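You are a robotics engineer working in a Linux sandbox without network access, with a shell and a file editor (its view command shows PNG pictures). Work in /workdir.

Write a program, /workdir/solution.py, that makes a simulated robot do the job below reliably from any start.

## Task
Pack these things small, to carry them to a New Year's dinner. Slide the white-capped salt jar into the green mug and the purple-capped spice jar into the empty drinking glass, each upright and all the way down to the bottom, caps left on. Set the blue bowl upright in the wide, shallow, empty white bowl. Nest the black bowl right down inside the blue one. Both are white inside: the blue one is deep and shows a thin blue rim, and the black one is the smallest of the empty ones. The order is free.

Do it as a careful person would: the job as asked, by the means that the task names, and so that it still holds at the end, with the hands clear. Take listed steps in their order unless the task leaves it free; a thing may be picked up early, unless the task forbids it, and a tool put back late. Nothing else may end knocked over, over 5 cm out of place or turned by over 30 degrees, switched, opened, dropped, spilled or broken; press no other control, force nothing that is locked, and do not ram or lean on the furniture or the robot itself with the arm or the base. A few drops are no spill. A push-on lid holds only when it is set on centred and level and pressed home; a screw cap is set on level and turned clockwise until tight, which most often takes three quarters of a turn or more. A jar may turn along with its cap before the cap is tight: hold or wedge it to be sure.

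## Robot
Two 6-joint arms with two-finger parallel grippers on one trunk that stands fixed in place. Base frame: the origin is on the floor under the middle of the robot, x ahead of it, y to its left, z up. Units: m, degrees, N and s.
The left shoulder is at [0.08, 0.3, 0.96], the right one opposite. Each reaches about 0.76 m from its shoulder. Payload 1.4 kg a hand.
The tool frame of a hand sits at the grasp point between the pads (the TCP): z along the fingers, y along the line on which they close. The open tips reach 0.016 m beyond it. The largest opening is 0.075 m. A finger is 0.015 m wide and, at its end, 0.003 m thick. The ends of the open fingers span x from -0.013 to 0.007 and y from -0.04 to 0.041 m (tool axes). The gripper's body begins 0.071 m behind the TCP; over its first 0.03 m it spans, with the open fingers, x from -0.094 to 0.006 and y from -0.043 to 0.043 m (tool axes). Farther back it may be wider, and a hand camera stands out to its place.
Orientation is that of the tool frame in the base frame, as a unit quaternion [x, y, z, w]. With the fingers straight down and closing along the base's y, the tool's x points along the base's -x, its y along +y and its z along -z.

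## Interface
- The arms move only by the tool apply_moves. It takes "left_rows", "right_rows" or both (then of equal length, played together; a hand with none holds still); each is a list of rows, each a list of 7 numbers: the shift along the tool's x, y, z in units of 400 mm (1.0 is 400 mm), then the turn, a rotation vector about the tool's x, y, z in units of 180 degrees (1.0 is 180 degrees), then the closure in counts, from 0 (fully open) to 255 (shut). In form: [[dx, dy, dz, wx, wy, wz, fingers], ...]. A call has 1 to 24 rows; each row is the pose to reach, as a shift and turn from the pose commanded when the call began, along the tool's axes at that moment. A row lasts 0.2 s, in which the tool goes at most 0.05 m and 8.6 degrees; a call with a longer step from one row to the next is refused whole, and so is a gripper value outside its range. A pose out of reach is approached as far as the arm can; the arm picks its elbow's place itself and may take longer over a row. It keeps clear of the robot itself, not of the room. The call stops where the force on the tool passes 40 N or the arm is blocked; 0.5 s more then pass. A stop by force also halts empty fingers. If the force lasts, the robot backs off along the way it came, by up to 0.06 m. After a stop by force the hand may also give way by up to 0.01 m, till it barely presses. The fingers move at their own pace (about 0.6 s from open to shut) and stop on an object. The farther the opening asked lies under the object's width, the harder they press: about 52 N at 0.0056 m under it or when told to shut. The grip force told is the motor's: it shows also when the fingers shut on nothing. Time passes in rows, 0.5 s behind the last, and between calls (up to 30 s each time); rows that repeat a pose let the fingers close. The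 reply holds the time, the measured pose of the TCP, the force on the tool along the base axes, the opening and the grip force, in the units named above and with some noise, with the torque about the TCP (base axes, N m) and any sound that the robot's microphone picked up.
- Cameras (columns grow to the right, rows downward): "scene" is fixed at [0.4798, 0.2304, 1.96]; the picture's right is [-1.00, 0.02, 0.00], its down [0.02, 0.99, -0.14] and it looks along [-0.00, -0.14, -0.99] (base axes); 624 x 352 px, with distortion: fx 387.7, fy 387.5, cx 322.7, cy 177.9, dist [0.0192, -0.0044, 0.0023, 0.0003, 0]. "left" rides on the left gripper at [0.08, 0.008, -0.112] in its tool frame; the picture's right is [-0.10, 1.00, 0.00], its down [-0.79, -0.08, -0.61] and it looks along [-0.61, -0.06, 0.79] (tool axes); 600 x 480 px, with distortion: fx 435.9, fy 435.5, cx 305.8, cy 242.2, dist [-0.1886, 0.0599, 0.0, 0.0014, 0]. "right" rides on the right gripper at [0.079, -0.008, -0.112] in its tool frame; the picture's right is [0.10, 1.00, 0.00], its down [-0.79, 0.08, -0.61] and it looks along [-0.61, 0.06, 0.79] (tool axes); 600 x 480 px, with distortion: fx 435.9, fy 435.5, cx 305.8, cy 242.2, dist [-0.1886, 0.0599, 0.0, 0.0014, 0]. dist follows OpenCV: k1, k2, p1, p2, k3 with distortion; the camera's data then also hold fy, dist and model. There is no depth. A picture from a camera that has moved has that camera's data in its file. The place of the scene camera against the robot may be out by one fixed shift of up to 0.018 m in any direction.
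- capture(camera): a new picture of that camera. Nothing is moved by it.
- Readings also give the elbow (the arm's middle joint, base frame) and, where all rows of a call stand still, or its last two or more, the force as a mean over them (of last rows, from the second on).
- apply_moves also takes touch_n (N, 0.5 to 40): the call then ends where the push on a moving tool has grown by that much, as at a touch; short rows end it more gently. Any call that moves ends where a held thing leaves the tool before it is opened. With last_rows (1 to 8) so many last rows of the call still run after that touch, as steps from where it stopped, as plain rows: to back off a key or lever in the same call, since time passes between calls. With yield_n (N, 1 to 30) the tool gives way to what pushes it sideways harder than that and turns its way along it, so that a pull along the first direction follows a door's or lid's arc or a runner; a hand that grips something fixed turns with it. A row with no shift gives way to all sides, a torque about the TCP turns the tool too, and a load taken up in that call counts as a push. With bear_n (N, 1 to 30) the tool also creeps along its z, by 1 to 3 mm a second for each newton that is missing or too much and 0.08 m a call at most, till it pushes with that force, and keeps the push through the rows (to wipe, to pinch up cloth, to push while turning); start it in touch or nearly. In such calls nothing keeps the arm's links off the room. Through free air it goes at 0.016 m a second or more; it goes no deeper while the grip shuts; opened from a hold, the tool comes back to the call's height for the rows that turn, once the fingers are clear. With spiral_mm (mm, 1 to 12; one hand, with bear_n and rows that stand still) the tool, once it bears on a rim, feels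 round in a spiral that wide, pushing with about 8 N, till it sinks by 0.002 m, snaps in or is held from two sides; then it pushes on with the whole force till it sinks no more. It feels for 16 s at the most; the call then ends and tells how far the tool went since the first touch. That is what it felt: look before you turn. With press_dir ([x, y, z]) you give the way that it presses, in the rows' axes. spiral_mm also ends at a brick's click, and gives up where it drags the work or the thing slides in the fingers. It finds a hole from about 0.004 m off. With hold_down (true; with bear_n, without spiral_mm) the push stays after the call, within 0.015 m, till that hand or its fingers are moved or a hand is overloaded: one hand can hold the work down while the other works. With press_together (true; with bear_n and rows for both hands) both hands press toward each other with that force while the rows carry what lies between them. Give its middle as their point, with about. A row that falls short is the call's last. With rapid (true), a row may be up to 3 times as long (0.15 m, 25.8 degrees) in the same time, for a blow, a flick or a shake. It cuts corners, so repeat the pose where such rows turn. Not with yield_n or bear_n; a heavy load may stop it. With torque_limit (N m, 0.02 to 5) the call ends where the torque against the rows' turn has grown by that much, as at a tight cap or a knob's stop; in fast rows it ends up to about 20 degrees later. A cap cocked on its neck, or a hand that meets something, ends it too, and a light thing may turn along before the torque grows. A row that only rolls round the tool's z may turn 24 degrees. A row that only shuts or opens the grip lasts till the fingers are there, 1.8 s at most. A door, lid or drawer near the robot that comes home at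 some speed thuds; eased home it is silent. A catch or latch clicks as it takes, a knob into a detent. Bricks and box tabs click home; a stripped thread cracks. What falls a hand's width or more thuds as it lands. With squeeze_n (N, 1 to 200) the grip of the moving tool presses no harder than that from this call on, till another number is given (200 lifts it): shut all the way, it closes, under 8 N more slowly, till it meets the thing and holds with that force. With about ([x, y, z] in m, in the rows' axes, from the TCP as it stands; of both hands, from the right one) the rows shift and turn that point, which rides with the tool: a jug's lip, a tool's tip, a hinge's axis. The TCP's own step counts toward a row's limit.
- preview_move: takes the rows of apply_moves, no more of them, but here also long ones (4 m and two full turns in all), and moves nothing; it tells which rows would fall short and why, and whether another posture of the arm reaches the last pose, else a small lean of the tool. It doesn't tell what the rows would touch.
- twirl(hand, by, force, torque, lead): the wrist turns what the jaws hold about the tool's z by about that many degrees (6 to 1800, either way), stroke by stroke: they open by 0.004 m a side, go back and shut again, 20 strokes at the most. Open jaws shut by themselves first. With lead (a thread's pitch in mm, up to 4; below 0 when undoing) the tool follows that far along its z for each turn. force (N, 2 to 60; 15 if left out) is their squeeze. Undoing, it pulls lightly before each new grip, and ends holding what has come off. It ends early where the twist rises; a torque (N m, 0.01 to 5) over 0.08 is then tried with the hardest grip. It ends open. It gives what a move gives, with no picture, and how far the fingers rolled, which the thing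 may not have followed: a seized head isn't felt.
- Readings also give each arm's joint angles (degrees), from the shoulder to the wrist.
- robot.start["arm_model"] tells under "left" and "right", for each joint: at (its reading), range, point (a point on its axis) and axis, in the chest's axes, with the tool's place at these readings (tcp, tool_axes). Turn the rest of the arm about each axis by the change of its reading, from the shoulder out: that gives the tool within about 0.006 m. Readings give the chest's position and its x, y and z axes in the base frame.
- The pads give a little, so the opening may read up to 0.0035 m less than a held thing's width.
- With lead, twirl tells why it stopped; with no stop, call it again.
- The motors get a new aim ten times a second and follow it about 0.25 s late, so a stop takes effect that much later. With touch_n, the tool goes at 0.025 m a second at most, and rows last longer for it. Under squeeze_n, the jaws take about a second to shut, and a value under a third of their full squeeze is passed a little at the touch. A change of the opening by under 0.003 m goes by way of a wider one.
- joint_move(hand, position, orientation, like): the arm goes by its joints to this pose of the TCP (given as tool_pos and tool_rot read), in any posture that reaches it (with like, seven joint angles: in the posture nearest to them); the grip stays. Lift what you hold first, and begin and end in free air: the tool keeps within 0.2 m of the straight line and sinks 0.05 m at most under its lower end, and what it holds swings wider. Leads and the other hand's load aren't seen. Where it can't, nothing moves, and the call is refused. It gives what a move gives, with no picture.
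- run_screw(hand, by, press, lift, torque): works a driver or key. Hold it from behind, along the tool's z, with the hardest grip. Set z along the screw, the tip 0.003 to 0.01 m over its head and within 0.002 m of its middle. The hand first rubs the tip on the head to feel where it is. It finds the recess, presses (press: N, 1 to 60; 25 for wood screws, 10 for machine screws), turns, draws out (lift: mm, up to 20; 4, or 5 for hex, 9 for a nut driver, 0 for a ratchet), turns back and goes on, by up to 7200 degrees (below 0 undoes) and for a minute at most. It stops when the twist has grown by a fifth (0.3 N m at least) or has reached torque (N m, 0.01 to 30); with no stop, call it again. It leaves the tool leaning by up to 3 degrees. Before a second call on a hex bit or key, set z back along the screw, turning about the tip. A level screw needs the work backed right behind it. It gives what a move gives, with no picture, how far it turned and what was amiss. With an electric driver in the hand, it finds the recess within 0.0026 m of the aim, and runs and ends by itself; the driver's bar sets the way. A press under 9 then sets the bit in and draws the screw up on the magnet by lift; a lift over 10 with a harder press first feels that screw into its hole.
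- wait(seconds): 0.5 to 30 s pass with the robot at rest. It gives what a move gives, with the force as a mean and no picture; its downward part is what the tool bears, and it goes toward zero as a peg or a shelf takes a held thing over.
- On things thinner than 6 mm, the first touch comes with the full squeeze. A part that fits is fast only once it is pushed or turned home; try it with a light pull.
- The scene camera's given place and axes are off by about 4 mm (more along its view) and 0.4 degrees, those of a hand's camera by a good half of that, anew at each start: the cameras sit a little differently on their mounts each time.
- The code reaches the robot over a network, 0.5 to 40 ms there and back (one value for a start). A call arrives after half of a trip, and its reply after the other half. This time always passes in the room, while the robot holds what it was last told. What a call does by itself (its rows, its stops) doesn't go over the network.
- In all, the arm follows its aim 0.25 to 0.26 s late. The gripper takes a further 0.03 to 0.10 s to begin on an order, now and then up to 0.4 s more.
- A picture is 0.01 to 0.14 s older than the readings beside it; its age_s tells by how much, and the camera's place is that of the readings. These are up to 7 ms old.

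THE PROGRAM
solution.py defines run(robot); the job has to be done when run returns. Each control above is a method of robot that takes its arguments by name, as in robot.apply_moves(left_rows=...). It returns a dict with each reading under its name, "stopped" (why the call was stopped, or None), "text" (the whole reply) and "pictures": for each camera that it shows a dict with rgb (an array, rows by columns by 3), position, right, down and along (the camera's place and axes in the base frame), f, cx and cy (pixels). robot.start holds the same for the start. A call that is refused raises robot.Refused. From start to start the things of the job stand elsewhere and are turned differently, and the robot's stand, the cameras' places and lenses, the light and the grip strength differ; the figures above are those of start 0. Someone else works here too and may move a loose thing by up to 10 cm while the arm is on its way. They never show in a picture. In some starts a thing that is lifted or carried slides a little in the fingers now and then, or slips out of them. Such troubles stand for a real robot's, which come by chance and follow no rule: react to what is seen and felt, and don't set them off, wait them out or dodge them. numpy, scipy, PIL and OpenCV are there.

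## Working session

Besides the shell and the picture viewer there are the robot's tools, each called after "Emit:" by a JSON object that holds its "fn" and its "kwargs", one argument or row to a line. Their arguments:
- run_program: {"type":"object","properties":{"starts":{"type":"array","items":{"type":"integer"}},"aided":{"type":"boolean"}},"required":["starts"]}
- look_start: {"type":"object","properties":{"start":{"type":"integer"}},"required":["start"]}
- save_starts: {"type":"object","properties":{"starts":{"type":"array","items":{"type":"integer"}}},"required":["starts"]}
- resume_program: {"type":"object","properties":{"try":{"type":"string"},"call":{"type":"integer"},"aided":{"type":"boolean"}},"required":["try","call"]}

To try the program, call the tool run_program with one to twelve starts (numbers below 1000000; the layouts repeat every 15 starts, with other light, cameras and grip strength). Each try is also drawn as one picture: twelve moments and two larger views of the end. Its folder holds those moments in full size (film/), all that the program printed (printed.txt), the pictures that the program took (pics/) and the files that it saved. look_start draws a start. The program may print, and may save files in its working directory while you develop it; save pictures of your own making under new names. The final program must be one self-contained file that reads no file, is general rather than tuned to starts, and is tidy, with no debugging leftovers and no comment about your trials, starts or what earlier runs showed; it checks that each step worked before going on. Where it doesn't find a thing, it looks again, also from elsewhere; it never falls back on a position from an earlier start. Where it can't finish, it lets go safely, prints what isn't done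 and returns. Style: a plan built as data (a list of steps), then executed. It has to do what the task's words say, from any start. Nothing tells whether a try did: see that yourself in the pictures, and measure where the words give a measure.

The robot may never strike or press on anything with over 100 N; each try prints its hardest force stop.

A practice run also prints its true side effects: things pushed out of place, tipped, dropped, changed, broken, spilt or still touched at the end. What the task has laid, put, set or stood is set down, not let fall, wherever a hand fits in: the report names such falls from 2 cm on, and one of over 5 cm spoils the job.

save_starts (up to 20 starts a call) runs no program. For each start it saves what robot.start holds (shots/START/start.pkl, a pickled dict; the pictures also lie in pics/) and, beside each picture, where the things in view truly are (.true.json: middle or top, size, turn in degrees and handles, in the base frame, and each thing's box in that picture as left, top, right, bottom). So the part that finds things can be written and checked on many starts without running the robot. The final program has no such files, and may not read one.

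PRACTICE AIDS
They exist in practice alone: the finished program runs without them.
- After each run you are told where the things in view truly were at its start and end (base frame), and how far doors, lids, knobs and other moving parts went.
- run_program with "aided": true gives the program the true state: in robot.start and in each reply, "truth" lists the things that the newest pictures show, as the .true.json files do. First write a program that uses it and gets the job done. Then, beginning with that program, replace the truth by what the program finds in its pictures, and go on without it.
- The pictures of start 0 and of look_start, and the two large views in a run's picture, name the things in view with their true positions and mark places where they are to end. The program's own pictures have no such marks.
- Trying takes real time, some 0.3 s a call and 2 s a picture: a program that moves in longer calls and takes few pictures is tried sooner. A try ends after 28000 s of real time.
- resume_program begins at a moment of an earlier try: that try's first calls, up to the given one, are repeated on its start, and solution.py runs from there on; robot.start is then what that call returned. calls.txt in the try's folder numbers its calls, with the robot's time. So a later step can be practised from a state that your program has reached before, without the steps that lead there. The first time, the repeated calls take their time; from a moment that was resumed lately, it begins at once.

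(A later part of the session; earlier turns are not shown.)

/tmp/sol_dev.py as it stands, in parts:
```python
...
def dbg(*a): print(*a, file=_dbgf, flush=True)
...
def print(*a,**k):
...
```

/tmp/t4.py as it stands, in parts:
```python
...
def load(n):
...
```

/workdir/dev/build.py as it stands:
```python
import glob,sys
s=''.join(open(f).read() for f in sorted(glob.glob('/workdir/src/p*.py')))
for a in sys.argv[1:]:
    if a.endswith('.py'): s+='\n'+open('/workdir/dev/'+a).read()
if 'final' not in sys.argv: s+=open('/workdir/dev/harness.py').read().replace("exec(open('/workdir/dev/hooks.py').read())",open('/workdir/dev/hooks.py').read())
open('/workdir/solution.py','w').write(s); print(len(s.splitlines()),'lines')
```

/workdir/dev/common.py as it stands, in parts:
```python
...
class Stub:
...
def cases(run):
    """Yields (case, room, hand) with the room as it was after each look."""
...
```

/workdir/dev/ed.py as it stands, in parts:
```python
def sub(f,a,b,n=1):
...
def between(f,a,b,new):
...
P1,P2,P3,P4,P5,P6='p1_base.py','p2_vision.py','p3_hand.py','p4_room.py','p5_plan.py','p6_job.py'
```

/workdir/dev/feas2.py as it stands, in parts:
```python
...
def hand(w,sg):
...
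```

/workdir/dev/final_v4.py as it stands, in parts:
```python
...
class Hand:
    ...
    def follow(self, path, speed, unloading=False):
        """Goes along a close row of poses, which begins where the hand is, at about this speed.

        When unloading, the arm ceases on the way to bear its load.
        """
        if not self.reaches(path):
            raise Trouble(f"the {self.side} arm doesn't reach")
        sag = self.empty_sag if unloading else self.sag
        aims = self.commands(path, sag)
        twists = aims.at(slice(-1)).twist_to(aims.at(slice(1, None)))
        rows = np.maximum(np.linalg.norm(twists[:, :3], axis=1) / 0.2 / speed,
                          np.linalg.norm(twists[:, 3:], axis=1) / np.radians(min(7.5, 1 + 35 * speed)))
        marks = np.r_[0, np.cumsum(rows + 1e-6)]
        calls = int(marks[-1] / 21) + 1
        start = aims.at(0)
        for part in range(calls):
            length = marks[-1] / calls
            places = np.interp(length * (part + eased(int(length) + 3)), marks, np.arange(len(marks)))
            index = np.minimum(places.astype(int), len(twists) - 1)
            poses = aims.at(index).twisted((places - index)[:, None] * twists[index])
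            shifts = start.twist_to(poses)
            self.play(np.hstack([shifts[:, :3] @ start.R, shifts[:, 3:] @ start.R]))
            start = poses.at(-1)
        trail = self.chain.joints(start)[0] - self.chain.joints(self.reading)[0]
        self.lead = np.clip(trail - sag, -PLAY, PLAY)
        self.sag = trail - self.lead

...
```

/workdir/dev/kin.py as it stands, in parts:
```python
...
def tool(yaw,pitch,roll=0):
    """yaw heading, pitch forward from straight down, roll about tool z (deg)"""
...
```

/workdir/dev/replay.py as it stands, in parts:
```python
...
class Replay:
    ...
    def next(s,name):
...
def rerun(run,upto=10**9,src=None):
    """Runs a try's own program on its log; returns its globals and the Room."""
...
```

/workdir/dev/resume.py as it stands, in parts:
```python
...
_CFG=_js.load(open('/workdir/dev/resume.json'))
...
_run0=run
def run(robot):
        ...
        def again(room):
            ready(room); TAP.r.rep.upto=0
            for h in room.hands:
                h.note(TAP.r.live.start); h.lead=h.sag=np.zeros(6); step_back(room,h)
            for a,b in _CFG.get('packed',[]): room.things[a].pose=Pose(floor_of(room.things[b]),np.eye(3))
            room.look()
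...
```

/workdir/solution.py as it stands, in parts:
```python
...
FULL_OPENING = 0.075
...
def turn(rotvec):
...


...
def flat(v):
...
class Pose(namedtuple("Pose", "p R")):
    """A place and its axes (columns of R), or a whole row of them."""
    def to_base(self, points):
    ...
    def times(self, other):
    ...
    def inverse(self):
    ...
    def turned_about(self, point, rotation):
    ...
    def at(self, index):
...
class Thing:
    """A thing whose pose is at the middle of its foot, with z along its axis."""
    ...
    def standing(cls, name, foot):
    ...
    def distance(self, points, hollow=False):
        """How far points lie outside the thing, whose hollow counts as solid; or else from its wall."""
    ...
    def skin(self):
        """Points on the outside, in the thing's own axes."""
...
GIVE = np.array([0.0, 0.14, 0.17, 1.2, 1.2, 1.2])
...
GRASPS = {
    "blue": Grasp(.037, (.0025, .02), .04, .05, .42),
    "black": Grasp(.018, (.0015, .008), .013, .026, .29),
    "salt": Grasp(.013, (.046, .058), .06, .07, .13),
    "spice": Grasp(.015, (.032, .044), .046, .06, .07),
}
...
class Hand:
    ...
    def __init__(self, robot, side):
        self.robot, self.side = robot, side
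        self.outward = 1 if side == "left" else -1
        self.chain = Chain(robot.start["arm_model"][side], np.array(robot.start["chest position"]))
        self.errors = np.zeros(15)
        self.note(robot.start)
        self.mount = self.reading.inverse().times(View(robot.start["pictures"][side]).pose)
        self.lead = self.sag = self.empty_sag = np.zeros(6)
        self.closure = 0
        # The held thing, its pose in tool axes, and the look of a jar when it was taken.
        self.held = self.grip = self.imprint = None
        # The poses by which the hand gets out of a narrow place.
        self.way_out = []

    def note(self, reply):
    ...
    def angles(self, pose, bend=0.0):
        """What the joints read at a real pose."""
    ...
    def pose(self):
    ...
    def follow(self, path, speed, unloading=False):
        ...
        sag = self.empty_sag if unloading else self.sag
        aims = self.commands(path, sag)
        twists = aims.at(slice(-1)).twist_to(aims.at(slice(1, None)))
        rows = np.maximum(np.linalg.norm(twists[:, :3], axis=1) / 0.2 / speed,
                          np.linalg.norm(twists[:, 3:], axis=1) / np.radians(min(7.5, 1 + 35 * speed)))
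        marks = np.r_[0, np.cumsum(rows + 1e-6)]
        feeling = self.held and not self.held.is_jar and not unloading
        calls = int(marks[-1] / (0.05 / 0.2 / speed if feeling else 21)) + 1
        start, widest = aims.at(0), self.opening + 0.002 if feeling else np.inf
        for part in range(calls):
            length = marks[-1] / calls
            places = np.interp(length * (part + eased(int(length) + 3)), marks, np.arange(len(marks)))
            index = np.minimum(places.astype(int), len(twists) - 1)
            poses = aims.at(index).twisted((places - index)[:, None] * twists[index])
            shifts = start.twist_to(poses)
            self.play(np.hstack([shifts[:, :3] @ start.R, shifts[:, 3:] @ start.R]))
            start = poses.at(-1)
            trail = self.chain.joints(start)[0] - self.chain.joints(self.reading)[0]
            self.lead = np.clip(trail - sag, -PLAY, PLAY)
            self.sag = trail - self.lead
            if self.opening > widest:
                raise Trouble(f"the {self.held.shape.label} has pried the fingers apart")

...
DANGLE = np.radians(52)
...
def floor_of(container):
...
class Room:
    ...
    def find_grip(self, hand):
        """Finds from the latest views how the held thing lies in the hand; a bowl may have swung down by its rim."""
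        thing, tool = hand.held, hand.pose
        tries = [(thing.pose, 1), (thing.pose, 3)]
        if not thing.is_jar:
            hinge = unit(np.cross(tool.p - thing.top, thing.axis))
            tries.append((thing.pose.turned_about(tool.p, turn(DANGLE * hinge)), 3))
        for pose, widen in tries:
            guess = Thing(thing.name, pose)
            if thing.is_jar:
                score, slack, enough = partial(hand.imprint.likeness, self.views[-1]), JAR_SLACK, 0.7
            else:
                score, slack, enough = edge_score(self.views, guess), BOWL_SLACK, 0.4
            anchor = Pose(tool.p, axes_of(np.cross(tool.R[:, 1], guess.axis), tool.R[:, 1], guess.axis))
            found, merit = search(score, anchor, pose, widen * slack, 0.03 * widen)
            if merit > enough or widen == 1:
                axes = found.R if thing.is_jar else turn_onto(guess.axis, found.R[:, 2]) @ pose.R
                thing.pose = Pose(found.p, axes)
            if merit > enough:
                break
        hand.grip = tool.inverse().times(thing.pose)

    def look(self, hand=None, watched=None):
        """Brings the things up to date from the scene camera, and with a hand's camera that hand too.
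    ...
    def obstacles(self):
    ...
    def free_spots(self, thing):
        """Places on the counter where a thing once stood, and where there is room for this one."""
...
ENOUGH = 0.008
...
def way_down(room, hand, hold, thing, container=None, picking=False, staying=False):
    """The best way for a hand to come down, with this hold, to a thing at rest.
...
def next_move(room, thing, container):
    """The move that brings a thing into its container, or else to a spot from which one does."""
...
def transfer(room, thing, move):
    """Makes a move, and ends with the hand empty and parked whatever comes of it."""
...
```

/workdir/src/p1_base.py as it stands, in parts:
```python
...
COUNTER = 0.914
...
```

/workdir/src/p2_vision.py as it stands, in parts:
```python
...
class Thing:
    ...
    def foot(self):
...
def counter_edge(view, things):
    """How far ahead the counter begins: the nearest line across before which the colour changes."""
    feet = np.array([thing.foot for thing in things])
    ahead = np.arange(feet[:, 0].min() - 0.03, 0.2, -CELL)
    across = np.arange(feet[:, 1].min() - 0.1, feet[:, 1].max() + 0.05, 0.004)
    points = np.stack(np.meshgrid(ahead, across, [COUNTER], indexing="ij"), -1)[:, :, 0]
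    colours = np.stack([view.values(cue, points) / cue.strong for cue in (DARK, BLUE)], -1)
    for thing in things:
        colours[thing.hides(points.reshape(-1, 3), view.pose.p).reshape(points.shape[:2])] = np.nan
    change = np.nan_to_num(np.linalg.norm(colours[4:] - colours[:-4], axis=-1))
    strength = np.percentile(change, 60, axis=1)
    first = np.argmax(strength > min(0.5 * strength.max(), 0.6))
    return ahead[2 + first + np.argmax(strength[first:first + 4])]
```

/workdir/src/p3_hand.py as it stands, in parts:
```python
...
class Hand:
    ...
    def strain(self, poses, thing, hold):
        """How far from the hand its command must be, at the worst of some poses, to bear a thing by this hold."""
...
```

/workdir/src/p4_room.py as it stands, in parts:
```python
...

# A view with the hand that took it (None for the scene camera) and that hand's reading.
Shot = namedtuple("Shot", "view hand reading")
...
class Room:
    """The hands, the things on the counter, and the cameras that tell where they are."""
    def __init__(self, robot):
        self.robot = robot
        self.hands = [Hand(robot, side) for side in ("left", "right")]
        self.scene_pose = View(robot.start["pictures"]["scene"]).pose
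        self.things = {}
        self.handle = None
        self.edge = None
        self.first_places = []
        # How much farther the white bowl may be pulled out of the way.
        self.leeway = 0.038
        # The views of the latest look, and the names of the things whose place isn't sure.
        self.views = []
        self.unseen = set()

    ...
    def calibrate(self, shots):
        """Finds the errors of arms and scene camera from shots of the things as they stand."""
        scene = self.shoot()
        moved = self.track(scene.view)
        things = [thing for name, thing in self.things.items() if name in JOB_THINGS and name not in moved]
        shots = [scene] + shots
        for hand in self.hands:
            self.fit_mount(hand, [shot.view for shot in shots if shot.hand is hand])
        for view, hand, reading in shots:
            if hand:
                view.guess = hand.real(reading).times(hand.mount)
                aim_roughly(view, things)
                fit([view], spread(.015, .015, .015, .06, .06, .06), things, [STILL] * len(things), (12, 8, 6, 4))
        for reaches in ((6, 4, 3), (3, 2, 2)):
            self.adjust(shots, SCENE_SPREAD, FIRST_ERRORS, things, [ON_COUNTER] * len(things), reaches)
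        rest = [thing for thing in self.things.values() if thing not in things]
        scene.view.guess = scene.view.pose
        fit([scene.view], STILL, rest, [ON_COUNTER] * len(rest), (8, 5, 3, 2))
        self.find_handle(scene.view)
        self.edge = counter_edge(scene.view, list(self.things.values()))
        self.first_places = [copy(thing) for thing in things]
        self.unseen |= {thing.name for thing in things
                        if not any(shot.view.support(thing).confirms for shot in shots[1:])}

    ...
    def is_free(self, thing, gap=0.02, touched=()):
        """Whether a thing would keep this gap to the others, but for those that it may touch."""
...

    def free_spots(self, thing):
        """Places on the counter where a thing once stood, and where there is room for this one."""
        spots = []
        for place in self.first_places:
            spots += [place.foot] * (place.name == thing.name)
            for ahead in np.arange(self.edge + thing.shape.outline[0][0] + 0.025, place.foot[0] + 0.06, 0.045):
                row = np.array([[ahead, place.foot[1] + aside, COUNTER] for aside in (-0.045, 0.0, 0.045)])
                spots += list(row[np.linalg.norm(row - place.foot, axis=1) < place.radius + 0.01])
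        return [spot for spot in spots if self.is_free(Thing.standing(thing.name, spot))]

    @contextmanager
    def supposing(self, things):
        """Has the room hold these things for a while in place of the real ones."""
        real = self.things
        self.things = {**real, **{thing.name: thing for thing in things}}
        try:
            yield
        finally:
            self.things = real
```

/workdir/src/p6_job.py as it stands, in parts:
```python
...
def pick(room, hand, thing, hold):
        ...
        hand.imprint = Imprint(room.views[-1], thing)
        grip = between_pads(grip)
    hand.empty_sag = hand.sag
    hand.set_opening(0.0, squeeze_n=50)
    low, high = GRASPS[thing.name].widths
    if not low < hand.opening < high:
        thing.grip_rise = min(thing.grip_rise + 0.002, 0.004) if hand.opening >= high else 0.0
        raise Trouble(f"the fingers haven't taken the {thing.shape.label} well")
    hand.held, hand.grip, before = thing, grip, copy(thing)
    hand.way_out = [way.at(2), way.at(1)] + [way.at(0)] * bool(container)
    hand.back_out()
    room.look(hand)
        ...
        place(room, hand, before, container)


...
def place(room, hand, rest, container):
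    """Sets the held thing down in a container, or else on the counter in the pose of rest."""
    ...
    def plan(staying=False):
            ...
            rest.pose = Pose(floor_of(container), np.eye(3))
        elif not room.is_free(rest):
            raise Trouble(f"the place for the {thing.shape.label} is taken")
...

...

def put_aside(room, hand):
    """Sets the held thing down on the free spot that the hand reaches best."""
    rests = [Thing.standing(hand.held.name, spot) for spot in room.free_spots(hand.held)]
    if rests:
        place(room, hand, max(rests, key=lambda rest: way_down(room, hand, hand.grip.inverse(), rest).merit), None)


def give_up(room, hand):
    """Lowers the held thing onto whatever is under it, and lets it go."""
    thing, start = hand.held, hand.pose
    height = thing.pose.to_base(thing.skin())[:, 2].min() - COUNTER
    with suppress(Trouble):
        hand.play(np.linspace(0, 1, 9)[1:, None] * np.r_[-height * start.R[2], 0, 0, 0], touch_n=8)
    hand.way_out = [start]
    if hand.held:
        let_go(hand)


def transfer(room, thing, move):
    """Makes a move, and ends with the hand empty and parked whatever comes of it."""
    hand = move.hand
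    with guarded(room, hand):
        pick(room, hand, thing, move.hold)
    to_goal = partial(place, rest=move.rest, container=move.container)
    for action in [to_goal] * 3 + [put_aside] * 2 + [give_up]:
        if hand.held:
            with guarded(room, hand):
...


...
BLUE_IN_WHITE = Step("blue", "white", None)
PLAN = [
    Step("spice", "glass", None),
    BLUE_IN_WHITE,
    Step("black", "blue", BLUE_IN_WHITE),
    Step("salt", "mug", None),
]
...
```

```bash
cd /workdir; cat dev/ed.py; python3 - <<'E'
exec(open('dev/ed.py').read())
sub(P3,'''        self.held = self.grip = self.imprint = None
''','''        self.held = self.grip = self.imprint = None
        # The opening beyond which a held bowl must have slid, and whether it has done so.
        self.widest, self.is_losing = FULL_OPENING, False
''')
sub(P3,'''        start, widest = aims.at(0), self.opening + 0.002 if feeling else np.inf
''','''        start = aims.at(0)
''')
sub(P3,'''            if self.opening > widest:
                raise''','''            if feeling and self.opening > self.widest:
                self.widest, self.is_losing = self.opening + PRYING, True
                raise''')
sub(P3,'''CUBE = ''','''# How far a bowl that slides wedges the fingers apart, at the least.
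PRYING = 0.002
CUBE = ''')
sub(P4,'''            tries.append((thing.pose.turned_about(tool.p, turn(DANGLE * hinge)), 3))
''','''            tries += [(thing.pose.turned_about(tool.p, turn(share * DANGLE * hinge)), 3) for share in (0.5, 1)]
''')
sub(P6,'''    hand.held, hand.grip, before = thing, grip, copy(thing)
''','''    hand.held, hand.grip, before = thing, grip, copy(thing)
    hand.widest, hand.is_losing = hand.opening + PRYING, False
''')
between(P6,'def put_aside(','def give_up(','''def put_aside(room, hand):
    """Sets the held thing down on a free spot nearby that the hand reaches well."""
    thing = hand.held

    def worth(rest):
        merit = way_down(room, hand, hand.grip.inverse(), rest).merit
        return min(merit, 2 * ENOUGH) - 0.03 * np.linalg.norm(rest.foot - thing.foot)

    rests = [Thing.standing(thing.name, spot) for spot in room.free_spots(thing)]
    if rests:
        place(room, hand, max(rests, key=worth), None)


def deliver(room, hand, rest, container):
    """Brings the held thing to its goal; one that is sliding goes aside, unless it is nearly there."""
    if hand.is_losing and np.linalg.norm(flat(hand.held.foot - rest.foot)) > 0.08:
        put_aside(room, hand)
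    else:
        place(room, hand, rest, container)


''')
sub(P6,'''    to_goal = partial(place, rest=move.rest, container=move.container)
    for action in [to_goal] * 3 + [put_aside] * 2 + [give_up]:
''','''    warily, anyhow = (partial(action, rest=move.rest, container=move.container) for action in (deliver, place))
    for action in [warily] * 3 + [put_aside, anyhow, put_aside, give_up]:
''')
E
grep -n "def put_aside" -A32 src/p6_job.py | head -50; python3 dev/build.py
```

```text
def sub(f,a,b,n=1):
    f='/workdir/src/'+f if '/' not in f else f
    s=open(f).read(); assert s.count(a)>=1,(f,a); open(f,'w').write(s.replace(a,b) if n==0 else s.replace(a,b,n))
def between(f,a,b,new):
    f='/workdir/src/'+f if '/' not in f else f
    s=open(f).read(); i=s.index(a); j=s.index(b,i) if b else len(s); open(f,'w').write(s[:i]+new+s[j:])
P1,P2,P3,P4,P5,P6='p1_base.py','p2_vision.py','p3_hand.py','p4_room.py','p5_plan.py','p6_job.py'
254:def put_aside(room, hand):
255-    """Sets the held thing down on a free spot nearby that the hand reaches well."""
256-    thing = hand.held
257-
258-    def worth(rest):
259-        merit = way_down(room, hand, hand.grip.inverse(), rest).merit
260-        return min(merit, 2 * ENOUGH) - 0.03 * np.linalg.norm(rest.foot - thing.foot)
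261-
262-    rests = [Thing.standing(thing.name, spot) for spot in room.free_spots(thing)]
263-    if rests:
264-        place(room, hand, max(rests, key=worth), None)
265-
266-
267-def deliver(room, hand, rest, container):
268-    """Brings the held thing to its goal; one that is sliding goes aside, unless it is nearly there."""
269-    if hand.is_losing and np.linalg.norm(flat(hand.held.foot - rest.foot)) > 0.08:
270-        put_aside(room, hand)
271-    else:
272-        place(room, hand, rest, container)
273-
274-
275-def give_up(room, hand):
276-    """Lowers the held thing onto whatever is under it, and lets it go."""
277-    thing, start = hand.held, hand.pose
278-    height = thing.pose.to_base(thing.skin())[:, 2].min() - COUNTER
279-    with suppress(Trouble):
280-        hand.play(np.linspace(0, 1, 9)[1:, None] * np.r_[-height * start.R[2], 0, 0, 0], touch_n=8)
281-    hand.way_out = [start]
282-    if hand.held:
283-        let_go(hand)
284-
285-
286-def transfer(room, thing, move):
2296 lines
```

Emit:
{"fn": "run_program", "kwargs": {
  "starts": [229],
  "aided": true
}}

```text
start 229: the program ran to its end; ended at 375 s after 272 calls; force stops 0; side effects: none; picture: runs/053_start229/film.png
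truly, at the start (base frame, m): coarse salt jar middle [0.665, -0.19, 0.954], turned -90.0 degrees; mug middle [0.74, -0.025, 0.961], turned 20.0 degrees; garlic powder jar middle [0.696, 0.172, 0.957], turned -131.0 degrees; tumbler middle [0.653, 0.272, 0.96], turned -8.0 degrees; noodle bowl middle [0.503, -0.21, 0.956], turned 89.0 degrees; pasta bowl middle [0.504, 0.05, 0.936], turned -85.0 degrees; cereal bowl middle [0.494, 0.395, 0.948], turned 61.0 degrees; top drawer middle [0.628, -0.249, 0.784], slid to 0.0 (shut 0.0, open 0.475); coarse salt cap middle [0.665, -0.19, 0.989], turned -90.0 degrees; pan cupboard door middle [0.429, 0.241, 0.513], turned to 0.0 degrees (shut 0.0, open 108.0); second drawer middle [0.628, -0.249, 0.639], slid to 0.0 (shut 0.0, open 0.475); black pepper jar middle [0.725, -0.265, 0.957], turned -70.0 degrees; garlic powder cap middle [0.696, 0.172, 0.995], turned -131.0 degrees; black pepper cap middle [0.725, -0.265, 0.995], turned -70.0 degrees; teaspoon middle [0.545, -0.641, 0.921], turned -90.0 degrees
truly, at the end (base frame, m): coarse salt jar middle [0.729, -0.028, 0.961], turned -70.0 degrees; mug middle [0.74, -0.024, 0.961], turned 21.0 degrees; garlic powder jar middle [0.66, 0.271, 0.969], turned -106.0 degrees; tumbler middle [0.653, 0.272, 0.96], turned -7.0 degrees; noodle bowl middle [0.502, 0.055, 0.963], turned 110.0 degrees; pasta bowl middle [0.504, 0.05, 0.936], turned -85.0 degrees; cereal bowl middle [0.502, 0.054, 0.972], turned 14.0 degrees; oven mode dial middle [0.367, -0.63, 0.812], turned to 0.0 degrees (shut 0.0, open 270.0); teaspoon middle [0.545, -0.641, 0.921], turned -90.0 degrees
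truly, parts that move: top drawer slides from 0 (shut) to 475 (open) mm: 0 at the start, 0 to 0 on the way, 0 at the end; pan cupboard door turns from 0 (shut) to 108 (open) degrees: 0 at the start, 0 to 0 on the way, 0 at the end; second drawer slides from 0 (shut) to 475 (open) mm: 0 at the start, 0 to 0 on the way, 0 at the end; oven mode dial turns from 0 (shut) to 270 (open) degrees: 0 at the start, 0 to 0 on the way, 0 at the end; rear left burner knob turns from 0 (shut) to 150 (open) degrees: 0 at the start, 0 to 0 on the way, 0 at the end; pepper mill crank turns from 0 (shut) to 360 (open) degrees: 0 at the start, 0 to 0 on the way, 0 at the end; kitchen scale tare button slides from 0 (shut) to 2 (open) mm: -0 at the start, -0 to -0 on the way, -0 at the end; front left burner knob turns from 0 (shut) to 150 (open) degrees: 0 at the start, 0 to 0 on the way, 0 at the end
```

```bash
cd /workdir; python3 - <<'E'
s=open('dev/resume.py').read()
s=s.replace('''            for h in room.hands:
                h.note''','''            if _CFG.get('holding'):
                for a,b in _CFG.get('packed',[]): room.things[a].pose=Pose(floor_of(room.things[b]),np.eye(3))
                name,into,first,losing=_CFG['holding']; t=room.things[name]; mv=next_move(room,t,room.things[into]); keep=pick
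                for h in room.hands: h.note(TAP.r.live.start); h.lead=h.sag=np.zeros(6)
                def held(room,h,t,hold):
                    h.held,h.grip,h.closure=t,hold.inverse(),255.0; t.pose=h.pose.times(h.grip); h.widest,h.is_losing=(first or h.opening)+PRYING,losing
                    _,pts,ax=h.chain.place(h.angles(h.pose)+h.errors[:6]); h.sag=GIVE*GRASPS[name].mass*np.cross(ax,t.middle-pts)[...,2]; dbg('opening',h.opening,'sag',np.degrees(h.sag))
                    room.look(h)
                globals()['pick']=held; transfer(room,t,mv); globals()['pick']=keep; room.look(); return
            for h in room.hands:
                h.note''')
open('dev/resume.py','w').write(s)
E
echo '{"run":"053_start229","call":100,"fresh":true,"packed":[["spice","glass"]],"holding":["blue","white",0,true]}' > dev/resume.json; grep -n "MOVE\|calibrated" runs/053_start229/debug.txt | cut -c1-200; python3 dev/build.py resume.py; tail -5 solution.py | cut -c1-150; grep -n "_run0\|^_run = \|^def run" solution.py
```

```text
41:calibrated white[ 1.1 -5.6  1.5] blue[ 0.2 -5.   0.5] black[ 0.8 -3.1  0.7] salt[ 1.6 -7.9  0.1] spice[ 3.8 -4.  -0.7] mug[ 3.1 -6.3  0.6] glass[ 3.6 -3.7 -1. ]
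56:MOVE spice ('left', 'merit', 13, 'pitch', 57, 'glass', array([0.66, 0.27, 0.93]), array([0., 0., 1.]))
143:MOVE blue ('left', 'merit', 25, 'pitch', 31, 'white', array([0.51, 0.05, 0.92]), array([0., 0., 1.]))
237:MOVE black ('left', 'merit', 25, 'pitch', 9, 'blue', array([0.5 , 0.05, 0.94]), array([0., 0., 1.]))
334:MOVE salt ('right', 'merit', 19, 'pitch', 72, 'mug', array([ 0.73, -0.04,  0.92]), array([0., 0., 1.]))
2328 lines
    try: _run(TAP)
    except Exception: dbg(_tb.format_exc()); print('CRASH', _tb.format_exc()[-400:])
    finally:
        dbg('cpu', _tm.process_time() - t)
        if type(robot).__name__ not in ('Fake', 'Replay'): _pk.dump({'start': robot.start, 'log': TAP.log}, open('log.pkl', 'wb')); _pk.dump(TAP.state
2161:def run(robot):
2185:_run0=run
2186:def run(robot):
2206:    _run0(robot)
2320:_run = run
2321:def run(robot):
```

```bash
cd /workdir; python3 - <<'E'
s=open('dev/resume.py').read()
s=s.replace("mv=next_move(room,t,room.things[into]); keep=pick","both=room.hands; room.hands=[h for h in both if TAP.r.live.start[h.side+'_grip_width']<.06]; mv=next_move(room,t,room.things[into]); room.hands=both; keep=pick")
open('dev/resume.py','w').write(s)
E
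python3 dev/build.py resume.py; cat dev/s.sh
```

```text
2328 lines
#!/bin/bash
# short view of a try's debug log: s.sh RUN [from-pattern] [lines]
awk -v p="${2:-MOVE}" '$0~p{f=1} f' /workdir/runs/$1/debug.txt | grep -E "MOVE|==|SET DOWN|EXAMINED|^   foot|stopped|squeeze|grip|UNSEEN|LOOK \{|Trace|Error|cpu" | cut -c1-${4:-190} | head -${3:-70}
```

Emit:
{"fn": "resume_program", "kwargs": {
  "try": "052_start229",
  "call": 123,
  "aided": true
}}

```text
start 229: the program ran to its end; ended at 477 s after 220 calls; force stops 0; side effects: pasta bowl was pushed out of place; picture: runs/054_start229/film.png
truly, at the start (base frame, m): coarse salt jar middle [0.665, -0.19, 0.954], turned -90.0 degrees; mug middle [0.74, -0.025, 0.961], turned 20.0 degrees; garlic powder jar middle [0.696, 0.172, 0.957], turned -131.0 degrees; tumbler middle [0.653, 0.272, 0.96], turned -8.0 degrees; noodle bowl middle [0.503, -0.21, 0.956], turned 89.0 degrees; pasta bowl middle [0.504, 0.05, 0.936], turned -85.0 degrees; cereal bowl middle [0.494, 0.395, 0.948], turned 61.0 degrees; top drawer middle [0.628, -0.249, 0.784], slid to 0.0 (shut 0.0, open 0.475); coarse salt cap middle [0.665, -0.19, 0.989], turned -90.0 degrees; pan cupboard door middle [0.429, 0.241, 0.513], turned to 0.0 degrees (shut 0.0, open 108.0); second drawer middle [0.628, -0.249, 0.639], slid to 0.0 (shut 0.0, open 0.475); black pepper jar middle [0.725, -0.265, 0.957], turned -70.0 degrees; garlic powder cap middle [0.696, 0.172, 0.995], turned -131.0 degrees; black pepper cap middle [0.725, -0.265, 0.995], turned -70.0 degrees; teaspoon middle [0.545, -0.641, 0.921], turned -90.0 degrees
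truly, at the end (base frame, m): coarse salt jar middle [0.725, -0.027, 0.961], turned -77.0 degrees; mug middle [0.738, -0.023, 0.961], turned 22.0 degrees; garlic powder jar middle [0.658, 0.269, 0.969], turned -105.0 degrees; tumbler middle [0.653, 0.272, 0.96], turned -8.0 degrees; noodle bowl middle [0.44, 0.182, 0.963], turned 105.0 degrees; pasta bowl middle [0.444, 0.178, 0.936], turned -82.0 degrees; cereal bowl middle [0.443, 0.182, 0.973], turned 40.0 degrees
truly, parts that move: top drawer slides from 0 (shut) to 475 (open) mm: 0 at the start, 0 to 0 on the way, 0 at the end; pan cupboard door turns from 0 (shut) to 108 (open) degrees: 0 at the start, 0 to 0 on the way, 0 at the end; second drawer slides from 0 (shut) to 475 (open) mm: 0 at the start, 0 to 0 on the way, 0 at the end; rear left burner knob turns from 0 (shut) to 150 (open) degrees: 0 at the start, 0 to 0 on the way, 0 at the end; pepper mill crank turns from 0 (shut) to 360 (open) degrees: 0 at the start, 0 to 0 on the way, 0 at the end; front left burner knob turns from 0 (shut) to 150 (open) degrees: 0 at the start, 0 to 0 on the way, 0 at the end; oven mode dial turns from 0 (shut) to 270 (open) degrees: 0 at the start, 0 to 0 on the way, 0 at the end
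right arm: stopped in row 5 (right hand): the arm was blocked; the commanded pose is now the measured one
the salt jar isn't at its place
```

```bash
cd /workdir; awk '/MOVE/{f=1} f' runs/054_start229/debug.txt | grep -v "^       [a-z]\{3\}[0-9]" | cut -c1-230 | head -75
```

```text
MOVE blue ('right', 'merit', 25, 'pitch', 31, 'white', array([0.51, 0.04, 0.92]), array([0., 0., 1.]))
opening 0.0143 sag [ 0.   -1.56 -1.98 -6.71  1.25  0.67]
LOOK   hand [-0.4 -0.4 -0.6] grip [ -7.8 -51.7  28.3] [26.6 -1.4 -0.8] score 0.64 white[ 1.1 -5.6  1.6] blue[-0.9 -8.6  2.8]tilt18.9/18
== put_aside 
== put_aside 
== put_aside 
== put_aside 
== place 
    route foot z [14. 19. 29. 56. 65. 73. 73. 73. 73. 75.] tilt [19. 14.  7.  1.  0.  0.  0.  0.  0.  0.]
  #53 r n4 t188 d[29.91  6.81 -1.13] p[ 441.9 -161.9 1034.5] F[5.1, -1.5, 1.6] w14.3 g43.9   
  #54 r n4 t189 d[27.48 13.63 -3.35] p[ 438.3 -142.8 1030.6] F[3.3, -2.2, -3.6] w14.3 g44.5   
  #55 r n4 t190 d[31.21 13.7   7.35] p[ 442.1 -115.9 1049.8] F[-5.6, -6.2, -6.2] w14.3 g43.6   
LOOK   hand [-0.6 -1.5 -1.7] grip [-0.  0. -0.] [ 0.  0. -0.] score 0.63 white[ 0.6 -5.6  1.7] blue[-1.5 -6.2  1.9]tilt4.6/4
    route foot z [37. 38. 48. 51. 60. 60. 60. 68. 68. 68. 75.] tilt [5. 4. 2. 1. 0. 0. 0. 0. 0. 0. 0.]
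  #58 r n4 t192 d[24.76  3.39  2.43] p[ 436.3  -90.4 1051.6] F[1.0, -2.7, -0.5] w14.3 g43.6   
  #59 r n4 t194 d[31.91 12.85  4.42] p[ 428.1  -59.  1050.7] F[-2.9, -4.1, -6.3] w14.2 g43.8   
  #60 r n4 t195 d[33.01  6.99  7.51] p[ 418.4  -27.1 1053.8] F[-0.6, -4.2, -6.6] w14.2 g43.1   
  #61 r n4 t196 d[33.61  7.56  7.76] p[ 405.9    5.  1057.8] F[-2.2, -3.2, -9.0] w14.2 g42.7   
  #62 r n5 t198 d[-4.08 24.98 -8.55] p[ 404.5   -5.  1042.2] F[1.4, -0.4, -0.8] w14.2 g43.5  stopped in row 5 (right hand): the arm was blocked; the commanded pose is now the measured one 
== TROUBLE right arm: stopped in row 5 (right hand): the arm was blocked; the commanded pose is now the measured one
  #63 r n7 t200 d[  2.25  23.92 -36.02] p[ 387.4  -19.3 1048.5] F[1.5, -0.4, -7.4] w14.0 g43.4   
       miss [ 6.1  4.9 27.9] [ 2.4 -4.2  0. ] sag [ 0.3 -2.  -1.8 -5.7  1.8 -0. ]
  #64 r n5 t202 d[  3.64  26.71 -13.49] p[ 386.5  -15.2 1071.6] F[0.5, 0.1, -8.2] w14.2 g43.2   
       miss [6.5 0.5 5.1] [ 0.8 -1.6 -1.2] sag [ 0.3 -2.  -1.8 -7.6  0.8  0.1]
  #65 r n3 t203 d[-4.31  4.34  1.48] p[ 390.6  -13.9 1076.9] F[3.4, 1.4, -4.2] w14.2 g43.3   
       miss [ 2.2 -0.9 -0. ] [-0.1 -0.2 -0.7] sag [ 0.3 -2.  -1.8 -7.8  0.2  0.4]
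    settled [ 2.2 -0.9 -0. ] [-0.1 -0.2 -0.7] sag [ 0.3 -2.  -1.8 -7.8  0.2  0.4]
LOOK {'white'}  hand [-1.9  0.9 -2.2] grip [-13.8   4.9  -2.2] [-1.3 -2.6 -4.2] score 0.67 white[ 0.4 -3.9  1.9] blue[-2.1 -3.   2.4]tilt9.0/9
== put_aside 
== give_up 
  #68 r n8 t206 d[ -1.93 -39.95  35.06] p[ 401.    -7.3 1045.8] F[-3.2, -4.3, -2.0] w14.2 g43.5 {'touch_n': 8}  
== let_go 
  #69 r n2 t208 d[0. 0. 0.] p[ 412.3    2.9 1073.3] F[0.5, -0.6, -2.4] w40.2 g0.0   
  #70 r n9 t210 d[ 16.2   41.07 -47.12] p[ 388.6    0.9 1138.8] F[0.5, -0.6, -2.6] w40.2 g0.1   
       miss [ -6.2  -7.  -12.8] [-1.4  1.1 -0.6] sag [ 0.3 -3.5  0.2 -7.3 -0.7  0.4]
  #71 r n4 t211 d[ -2.79 -15.4   -2.89] p[ 382.3   -5.  1133. ] F[3.3, 1.8, 1.6] w40.2 g0.1   
       miss [ 0.3 -1.  -7.3] [-0.6  0.6 -0.1] sag [ 0.3 -3.5  0.9 -7.3 -0.7  0.3]
  #72 r n4 t213 d[-3.84 -8.93  7.34] p[ 382.8   -7.8 1125.3] F[1.0, -0.1, 0.8] w40.2 g0.0   
       miss [-0.   2.   0.4] [0.1 0.1 0.5] sag [ 0.3 -3.1  0.9 -7.3 -0.7  0.2]
    settled [-0.   2.   0.4] [0.1 0.1 0.5] sag [ 0.3 -3.1  0.9 -7.3 -0.7  0.2]
  #73 r n2 t214 d[0. 0. 0.] p[ 382.8   -7.7 1125.1] F[0.3, 0.2, 1.0] w75.0 g0.0   
  #74 r n2 t215 d[0. 0. 0.] p[ 382.7   -7.7 1125. ] F[0.3, -0.3, 0.5] w75.0 g0.1   
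  #75 r n16 t219 d[-270.54  -90.34 -392.85] p[ 241.7 -460.7 1215.1] F[2.8, 0.5, 1.7] w75.0 g0.0   
  #76 r n2 t220 d[0. 0. 0.] p[ 241.3 -460.7 1215.4] F[1.5, 1.2, 0.1] w75.0 g0.0   
LOOK  UNSEEN {'blue'} white[ 0.4 -5.2  2. ] blue[ 0.2 12.6 28.1]tilt7.2/6
== seek blue
  #79 l n14 t223 d[ 118.02 -371.24  -88.89] p[ 364.2   98.8 1133.4] F[-2.9, 2.2, -4.8] w75.0 g0.1   
  #80 l n2 t224 d[0. 0. 0.] p[ 364.2   98.8 1133.5] F[-2.3, 1.5, -3.9] w75.0 g0.1   
LOOK  UNSEEN {'blue'} hand [ 0.5 -0.3  0.2] white[ 0.5 -4.5  2. ] blue[ 0.2 12.6 28.1]tilt7.2/6
EXAMINED blue[ 2.6 -5.8 -0.1]tilt6.4/6
   foot blue  (array([492.7,  10.6, 917.6]), 'tilt', 6.4, 'in', None, ['74/102', '186/205'])
  #83 l n2 t229 d[0. 0. 0.] p[ 364.3   98.6 1133.7] F[-2.2, 2.2, -3.0] w75.0 g0.1   
  #84 l n14 t233 d[ 229.97  220.49 -236.27] p[ 216.1  463.9 1164.4] F[2.5, 1.1, 2.5] w75.0 g0.1   
  #85 l n2 t234 d[0. 0. 0.] p[ 216.   463.9 1164.4] F[3.0, 0.0, 2.7] w75.0 g0.1   
MOVE blue ('left', 'merit', 25, 'pitch', 31, 'white', array([0.44, 0.17, 0.92]), array([0., 0., 1.]))
== pick 
  #86 l n18 t238 d[ 115.26 -433.25   -7.97] p[ 447.1   89.7 1082.2] F[0.6, -1.2, 2.2] w75.0 g0.0   
LOOK   hand [-0.2 -0.7 -0.5] white[ 0.7 -4.5  2. ] blue[ 1.  -4.5  0.6]tilt6.4/6
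  #89 l n5 t240 d[-75.21 -66.67  22.91] p[ 415.    -4.4 1060.6] F[3.5, -4.0, 3.9] w75.0 g0.0   
    settled [-0.3  1.8 -3.5] [ 0.8  0.3 -0.1] sag [-0.2  0.1  0.2 -0.2  0.3  0.3]
LOOK   hand [-0.1 -0.  -1.6] white[ 0.4 -4.6  2.1] blue[ 1.4 -5.8 -1.1]tilt6.0/6
  #92 l n2 t242 d[0. 0. 0.] p[ 414.8   -4.2 1059.7] F[1.7, -0.5, 2.0] w75.0 g0.0   
  #93 l n4 t243 d[ 4.44 -4.85  4.96] p[ 415.    -3.9 1041.8] F[4.1, -4.4, 2.5] w75.0 g0.1   
       miss [-0.9  1.3  2.4] [-0.3 -0.3  0.2] sag [-0.2 -0.6  0.7 -0.5  0.4  0.3]
  #94 l n4 t244 d[ 6.26 -7.89  9.33] p[ 412.8   -0.1 1028.1] F[3.5, -4.0, 1.5] w75.0 g0.0   
       miss [ 0.6 -0.9  0.7] [0.  0.2 0.1] sag [-0.2 -0.6  0.5 -0.5  0.4  0.2]
  #95 l n4 t246 d[ 5.81 -6.74 11.44] p[ 413.     2.1 1014.5] F[3.5, -3.9, 1.3] w75.0 g0.0   
       miss [-0.3 -1.4 -1.2] [ 0.4  0.4 -0.1] sag [-0.2 -0.6  0.4 -0.4  0.4  0.2]
LOOK   hand [-1.1 -0.6 -0. ] white[ 0.4 -4.5  2.2] blue[ 1.5 -6.1 -1.4]tilt6.1/6
  #98 l n5 t248 d[ 5.3  -7.79 14.22] p[ 413.6    2.9 1001.6] F[2.2, -1.8, 0.8] w75.0 g0.1   
       miss [-0.5 -0.4  1.3] [-0.2  0.3 -0.3] sag [-0.1 -0.6  0.4 -0.4  0.4  0.3]
  #99 l n4 t249 d[ 2.49 -6.52  9.78] p[413.4   3.2 990.5] F[1.8, -1.6, 2.4] w75.0 g0.0   
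       miss [-0.2 -0.2  1. ] [0.1 0.5 0. ] sag [-0.1 -0.3  0.2 -0.2  0.1  0.3]
    settled [-0.2 -0.2  1. ] [0.1 0.5 0. ] sag [-0.1 -0.3  0.2 -0.2  0.1  0.3]
LOOK   hand [-0.3 -0.4 -0. ] white[ 0.4 -4.6  2.3] blue[ 1.3 -5.8 -0.8]tilt6.4/6
```

```bash
cd /workdir; cp dev/final_v7.py solution.py; cat dev/common.py | cut -c1-250 | head -30; cat > /tmp/t5.py <<'E'
exec(open('/workdir/dev/common.py').read())
import sys; sys.path.insert(0,'/workdir/dev'); import replay
G,room=replay.rerun('053_start229',60,'/workdir/dev/final_v7.py')
T=room.things
print({k:((t.foot*1e3).round(),t.radius) for k,t in T.items()}, room.edge, [p.name for p in room.first_places])
b=T['blue']; skin=b.pose.to_base(b.skin())
for o in room.obstacles(): print(o.name, o.distance(skin).min().round(3), o.distance(b.middle).round(3))
print(room.free_spots(b))
E
time python3 /tmp/t5.py
```

```text
import sys,pickle,json,time,glob
sys.path.insert(0,'/workdir/dev')
from vis0 import truth_rims,dots,grid
exec(''.join(open(f).read() for f in sorted(glob.glob('/workdir/src/p*.py'))))
np.set_printoptions(linewidth=220,suppress=True,precision=2)
class Stub:
    def __init__(s,start): s.start=start
def shot(s):
    S=pickle.load(open(f'/workdir/shots/{s}/start.pkl','rb')); S['truth']=json.load(open(f'/workdir/shots/{s}/pics/000_scene.true.json'))['things']; return S
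def draw(view,things,sc=1):
    im=view.rgb.copy(); im[view.free==0]=im[view.free==0]*0.6+[60,0,0]; im=cv2.resize(im.clip(0,255).astype(np.uint8),None,fx=sc,fy=sc,interpolation=cv2.INTER_CUBIC)
    for t in things:
        for e in t.samples(view):
            px,n=view.edge_pixels(e); o,f=view.edge_offsets(e.cue,px,n,3); f&=np.abs(o)<1.3; sh=view.shows(px)
            [cv2.circle(im,tuple(((p+.5)*sc-.5).round().astype(int).tolist()),2 if sc==1 else 1,(0,255,0) if ok else (255,0,0),-1) for p,ok in zip(px[sh],f[sh])]
    return im[...,::-1]
import replay
class Cam:
    def __init__(s,D): s.D=D; s.start=D['start']; s.call=0
    def capture(s,camera):
        for c in (s.call,s.call-1):
            if camera in s.D['log'][c-1][2].get('pictures',{}): return {'pictures':{camera:replay.pic(s.D,c)[1]}}
def cases(run):
    """Yields (case, room, hand) with the room as it was after each look."""
    D=replay.load(run); cam=Cam(D); room=Room(cam)
    for c in pickle.load(open(f'/workdir/runs/{run}/cases.pkl','rb')):
        cam.call=c['call']; room.scene_pose=Pose(*c['scene']); room.edge=c['edge']; room.things={k:Thing(k,Pose(*p)) for k,p in c['things'].items()}
        for h in room.hands:
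            s=c['hands'][h.side]; h.errors=s['errors'].copy(); h.mount=Pose(*s['mount']); h.reading=Pose(*s['reading']); h.opening=s['opening']; h.held=None
        yield c,room,next((h for h in room.hands if h.side==c['side']),None)
{'white': (array([505.,  44., 915.]), 0.115), 'blue': (array([ 485., -157.,  914.]), 0.095), 'black': (array([495., 392., 915.]), 0.075), 'salt': (array([ 667., -197.,  914.]), 0.027), 'spice': (array([699., 167., 913.]), 0.02), 'mug': (array([726., -38., 914.]), 0.0395), 'glass': (array([657., 268., 913.]), 0.04), 'pepper': (array([ 727., -272.,  914.]), 0.02)} 0.39918619179759907 ['white', 'black', 'salt', 'spice', 'mug', 'glass']
white 0.014 0.087
blue -0.0 -0.042
black 0.379 0.474
salt 0.067 0.159
spice 0.275 0.368
mug 0.135 0.229
glass 0.323 0.42
pepper 0.153 0.248
handle 0.218 0.313
[]
real	0m12.643s
user	0m15.101s
sys	0m0.875s
```

```bash
cd /workdir; grep -n "first_places" src/*.py dev/*.py | grep -v final_v | cut -c1-170; python3 - <<'E'
exec(open('dev/ed.py').read())
sub(P4,'''        self.first_places = []
''','''        # The things as they have stood on the counter.
        self.stands = []
''')
sub(P4,'''        self.first_places = [copy(thing) for thing in things]
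''','''        for thing in things:
            self.note_stand(thing)
''')
between(P4,'    def free_spots(','    @contextmanager','''    def note_stand(self, thing):
        """Remembers where a thing stands on the counter, if that is a new place for it."""
        known = [stand.foot for stand in self.stands if stand.name == thing.name]
        if all(np.linalg.norm(foot - thing.foot) > 0.015 for foot in known):
            self.stands.append(copy(thing))

    def free_spots(self, thing):
        """Places on the counter where a thing once stood, and where there is room for this one."""
        own, spots = [stand.foot for stand in self.stands if stand.name == thing.name], []
        for stand in self.stands:
            for ahead in np.arange(self.edge + thing.shape.outline[0][0] + 0.025, stand.foot[0] + 0.06, 0.045):
                row = np.array([[ahead, stand.foot[1] + aside, COUNTER] for aside in (-0.045, 0.0, 0.045)])
                spots += list(row[np.linalg.norm(row - stand.foot, axis=1) < stand.radius + 0.01])
        return ([spot for spot in own if self.is_free(Thing.standing(thing.name, spot), SNUG)]
                + [spot for spot in spots if self.is_free(Thing.standing(thing.name, spot))])

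''')
sub(P4,'''# A view with the hand''','''# The gap that is enough for a thing to go back to a place of its own.
SNUG = 0.006

# A view with the hand''')
sub(P6,'''        elif not room.is_free(rest):''','''        elif not room.is_free(rest, SNUG):''')
sub(P6,'''    hand.held, hand.grip, before = thing, grip, copy(thing)
''','''    if not (container or thing.has_fallen):
        room.note_stand(thing)
    hand.held, hand.grip, before = thing, grip, copy(thing)
''')
s=open('dev/resume.py').read()
s=s.replace("t=room.things[name]; both","t=room.things[name]; t.pose=Pose(np.r_[_CFG['origin'],COUNTER],np.eye(3)); room.note_stand(t); PLAN[:]=[BLUE_IN_WHITE]; both")
open('dev/resume.py','w').write(s)
E
echo '{"run":"053_start229","call":100,"fresh":true,"packed":[["spice","glass"]],"holding":["blue","white",0,true],"origin":[0.503,-0.215]}' > dev/resume.json
grep -n "def has_fallen" -A4 src/p2_vision.py src/p1_base.py
cat > /tmp/t6.py <<'E'
exec(open('/workdir/dev/common.py').read())
C=pickle.load(open('/workdir/runs/054_start229/cases.pkl','rb')); D=replay.load('053_start229'); room=Room(Stub(D['start']))
c=next(c for c in C if c['hands']['right']['held'])
room.edge=c['edge']; room.things={k:Thing(k,Pose(*p)) for k,p in c['things'].items()}
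for h in room.hands:
    s=c['hands'][h.side]; h.errors=s['errors'].copy(); h.mount=Pose(*s['mount']); h.reading=Pose(*s['reading']); h.opening=s['opening']
hand=room.hands[1]; hand.held=b=room.things['blue']; hand.grip=Pose(*c['hands']['right']['grip']); print(b.foot,np.degrees(b.tilt))
room.note_stand(Thing.standing('blue',np.array([.503,-.215,COUNTER])))
t=time.time()
for s in room.free_spots(b):
    w=way_down(room,hand,hand.grip.inverse(),Thing.standing('blue',s)); print(s*1e3,round(w.merit*1e3,1),'strain',round(hand.strain(w.poses,b,hand.grip.inverse())*1e3))
print(time.time()-t)
E
python3 /tmp/t6.py
```

```text
src/p4_room.py:50:        self.first_places = []
src/p4_room.py:137:        self.first_places = [copy(thing) for thing in things]
src/p4_room.py:297:        for place in self.first_places:
dev/t_gap.py:11:        room.first_places=[copy(room.things[k]) for k in JOB_THINGS]
dev/t_mc2.py:16:    r.first_places=[copy(r.things[k]) for k in JOB_THINGS]
dev/t_plan.py:7:    r.first_places=[copy(r.things[k]) for k in JOB_THINGS]; return r
dev/t_roll.py:11:        room.first_places=first; room.unseen=set(); room.handle=c.get('handle') and Thing('handle',Pose(*c['handle']))
dev/t_roll2.py:6:        room.first_places=first; room.unseen=set(); room.handle=c.get('handle') and Thing('handle',Pose(*c['handle']))
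src/p2_vision.py:111:    def has_fallen(self):
src/p2_vision.py-112-        return self.tilt > np.radians(5)
src/p2_vision.py-113-
src/p2_vision.py-114-    @property
src/p2_vision.py-115-    def lies(self):
[ 0.52 -0.19  0.93] 18.91300320083954
[ 503. -215.  914.] 17.0 strain 68
[ 458.19 -260.    914.  ] 20.8 strain 64
[ 458.19 -215.    914.  ] 20.1 strain 65
[ 458.19 -170.    914.  ] 19.2 strain 66
[ 503.19 -260.    914.  ] 17.5 strain 68
[ 503.19 -215.    914.  ] 17.0 strain 68
[ 503.19 -170.    914.  ] 16.2 strain 69
0.06297469139099121
```

```bash
cd /workdir; python3 dev/build.py resume.py
```

```text
2341 lines
```

Emit:
{"fn": "resume_program", "kwargs": {
  "try": "052_start229",
  "call": 123,
  "aided": true
}}

```text
start 229: the program ran to its end; ended at 307 s after 93 calls; force stops 0; side effects: none; picture: runs/055_start229/film.png
truly, at the start (base frame, m): coarse salt jar middle [0.665, -0.19, 0.954], turned -90.0 degrees; mug middle [0.74, -0.025, 0.961], turned 20.0 degrees; garlic powder jar middle [0.696, 0.172, 0.957], turned -131.0 degrees; tumbler middle [0.653, 0.272, 0.96], turned -8.0 degrees; noodle bowl middle [0.503, -0.21, 0.956], turned 89.0 degrees; pasta bowl middle [0.504, 0.05, 0.936], turned -85.0 degrees; cereal bowl middle [0.494, 0.395, 0.948], turned 61.0 degrees; top drawer middle [0.628, -0.249, 0.784], slid to 0.0 (shut 0.0, open 0.475); coarse salt cap middle [0.665, -0.19, 0.989], turned -90.0 degrees; pan cupboard door middle [0.429, 0.241, 0.513], turned to 0.0 degrees (shut 0.0, open 108.0); second drawer middle [0.628, -0.249, 0.639], slid to 0.0 (shut 0.0, open 0.475); black pepper jar middle [0.725, -0.265, 0.957], turned -70.0 degrees; garlic powder cap middle [0.696, 0.172, 0.995], turned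 -131.0 degrees; black pepper cap middle [0.725, -0.265, 0.995], turned -70.0 degrees; teaspoon middle [0.545, -0.641, 0.921], turned -90.0 degrees
truly, at the end (base frame, m): coarse salt jar middle [0.665, -0.19, 0.954], turned -90.0 degrees; mug middle [0.74, -0.025, 0.961], turned 20.0 degrees; garlic powder jar middle [0.658, 0.269, 0.969], turned -105.0 degrees; tumbler middle [0.653, 0.272, 0.96], turned -8.0 degrees; noodle bowl middle [0.504, 0.056, 0.963], turned 115.0 degrees; pasta bowl middle [0.504, 0.05, 0.936], turned -85.0 degrees; cereal bowl middle [0.494, 0.395, 0.948], turned 61.0 degrees
truly, parts that move: top drawer slides from 0 (shut) to 475 (open) mm: 0 at the start, 0 to 0 on the way, 0 at the end; pan cupboard door turns from 0 (shut) to 108 (open) degrees: 0 at the start, 0 to 0 on the way, 0 at the end; second drawer slides from 0 (shut) to 475 (open) mm: 0 at the start, 0 to 0 on the way, 0 at the end; rear left burner knob turns from 0 (shut) to 150 (open) degrees: 0 at the start, 0 to 0 on the way, 0 at the end; pepper mill crank turns from 0 (shut) to 360 (open) degrees: 0 at the start, 0 to 0 on the way, 0 at the end; oven mode dial turns from 0 (shut) to 270 (open) degrees: 0 at the start, 0 to 0 on the way, 0 at the end
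the blue bowl has swung down in the fingers
```

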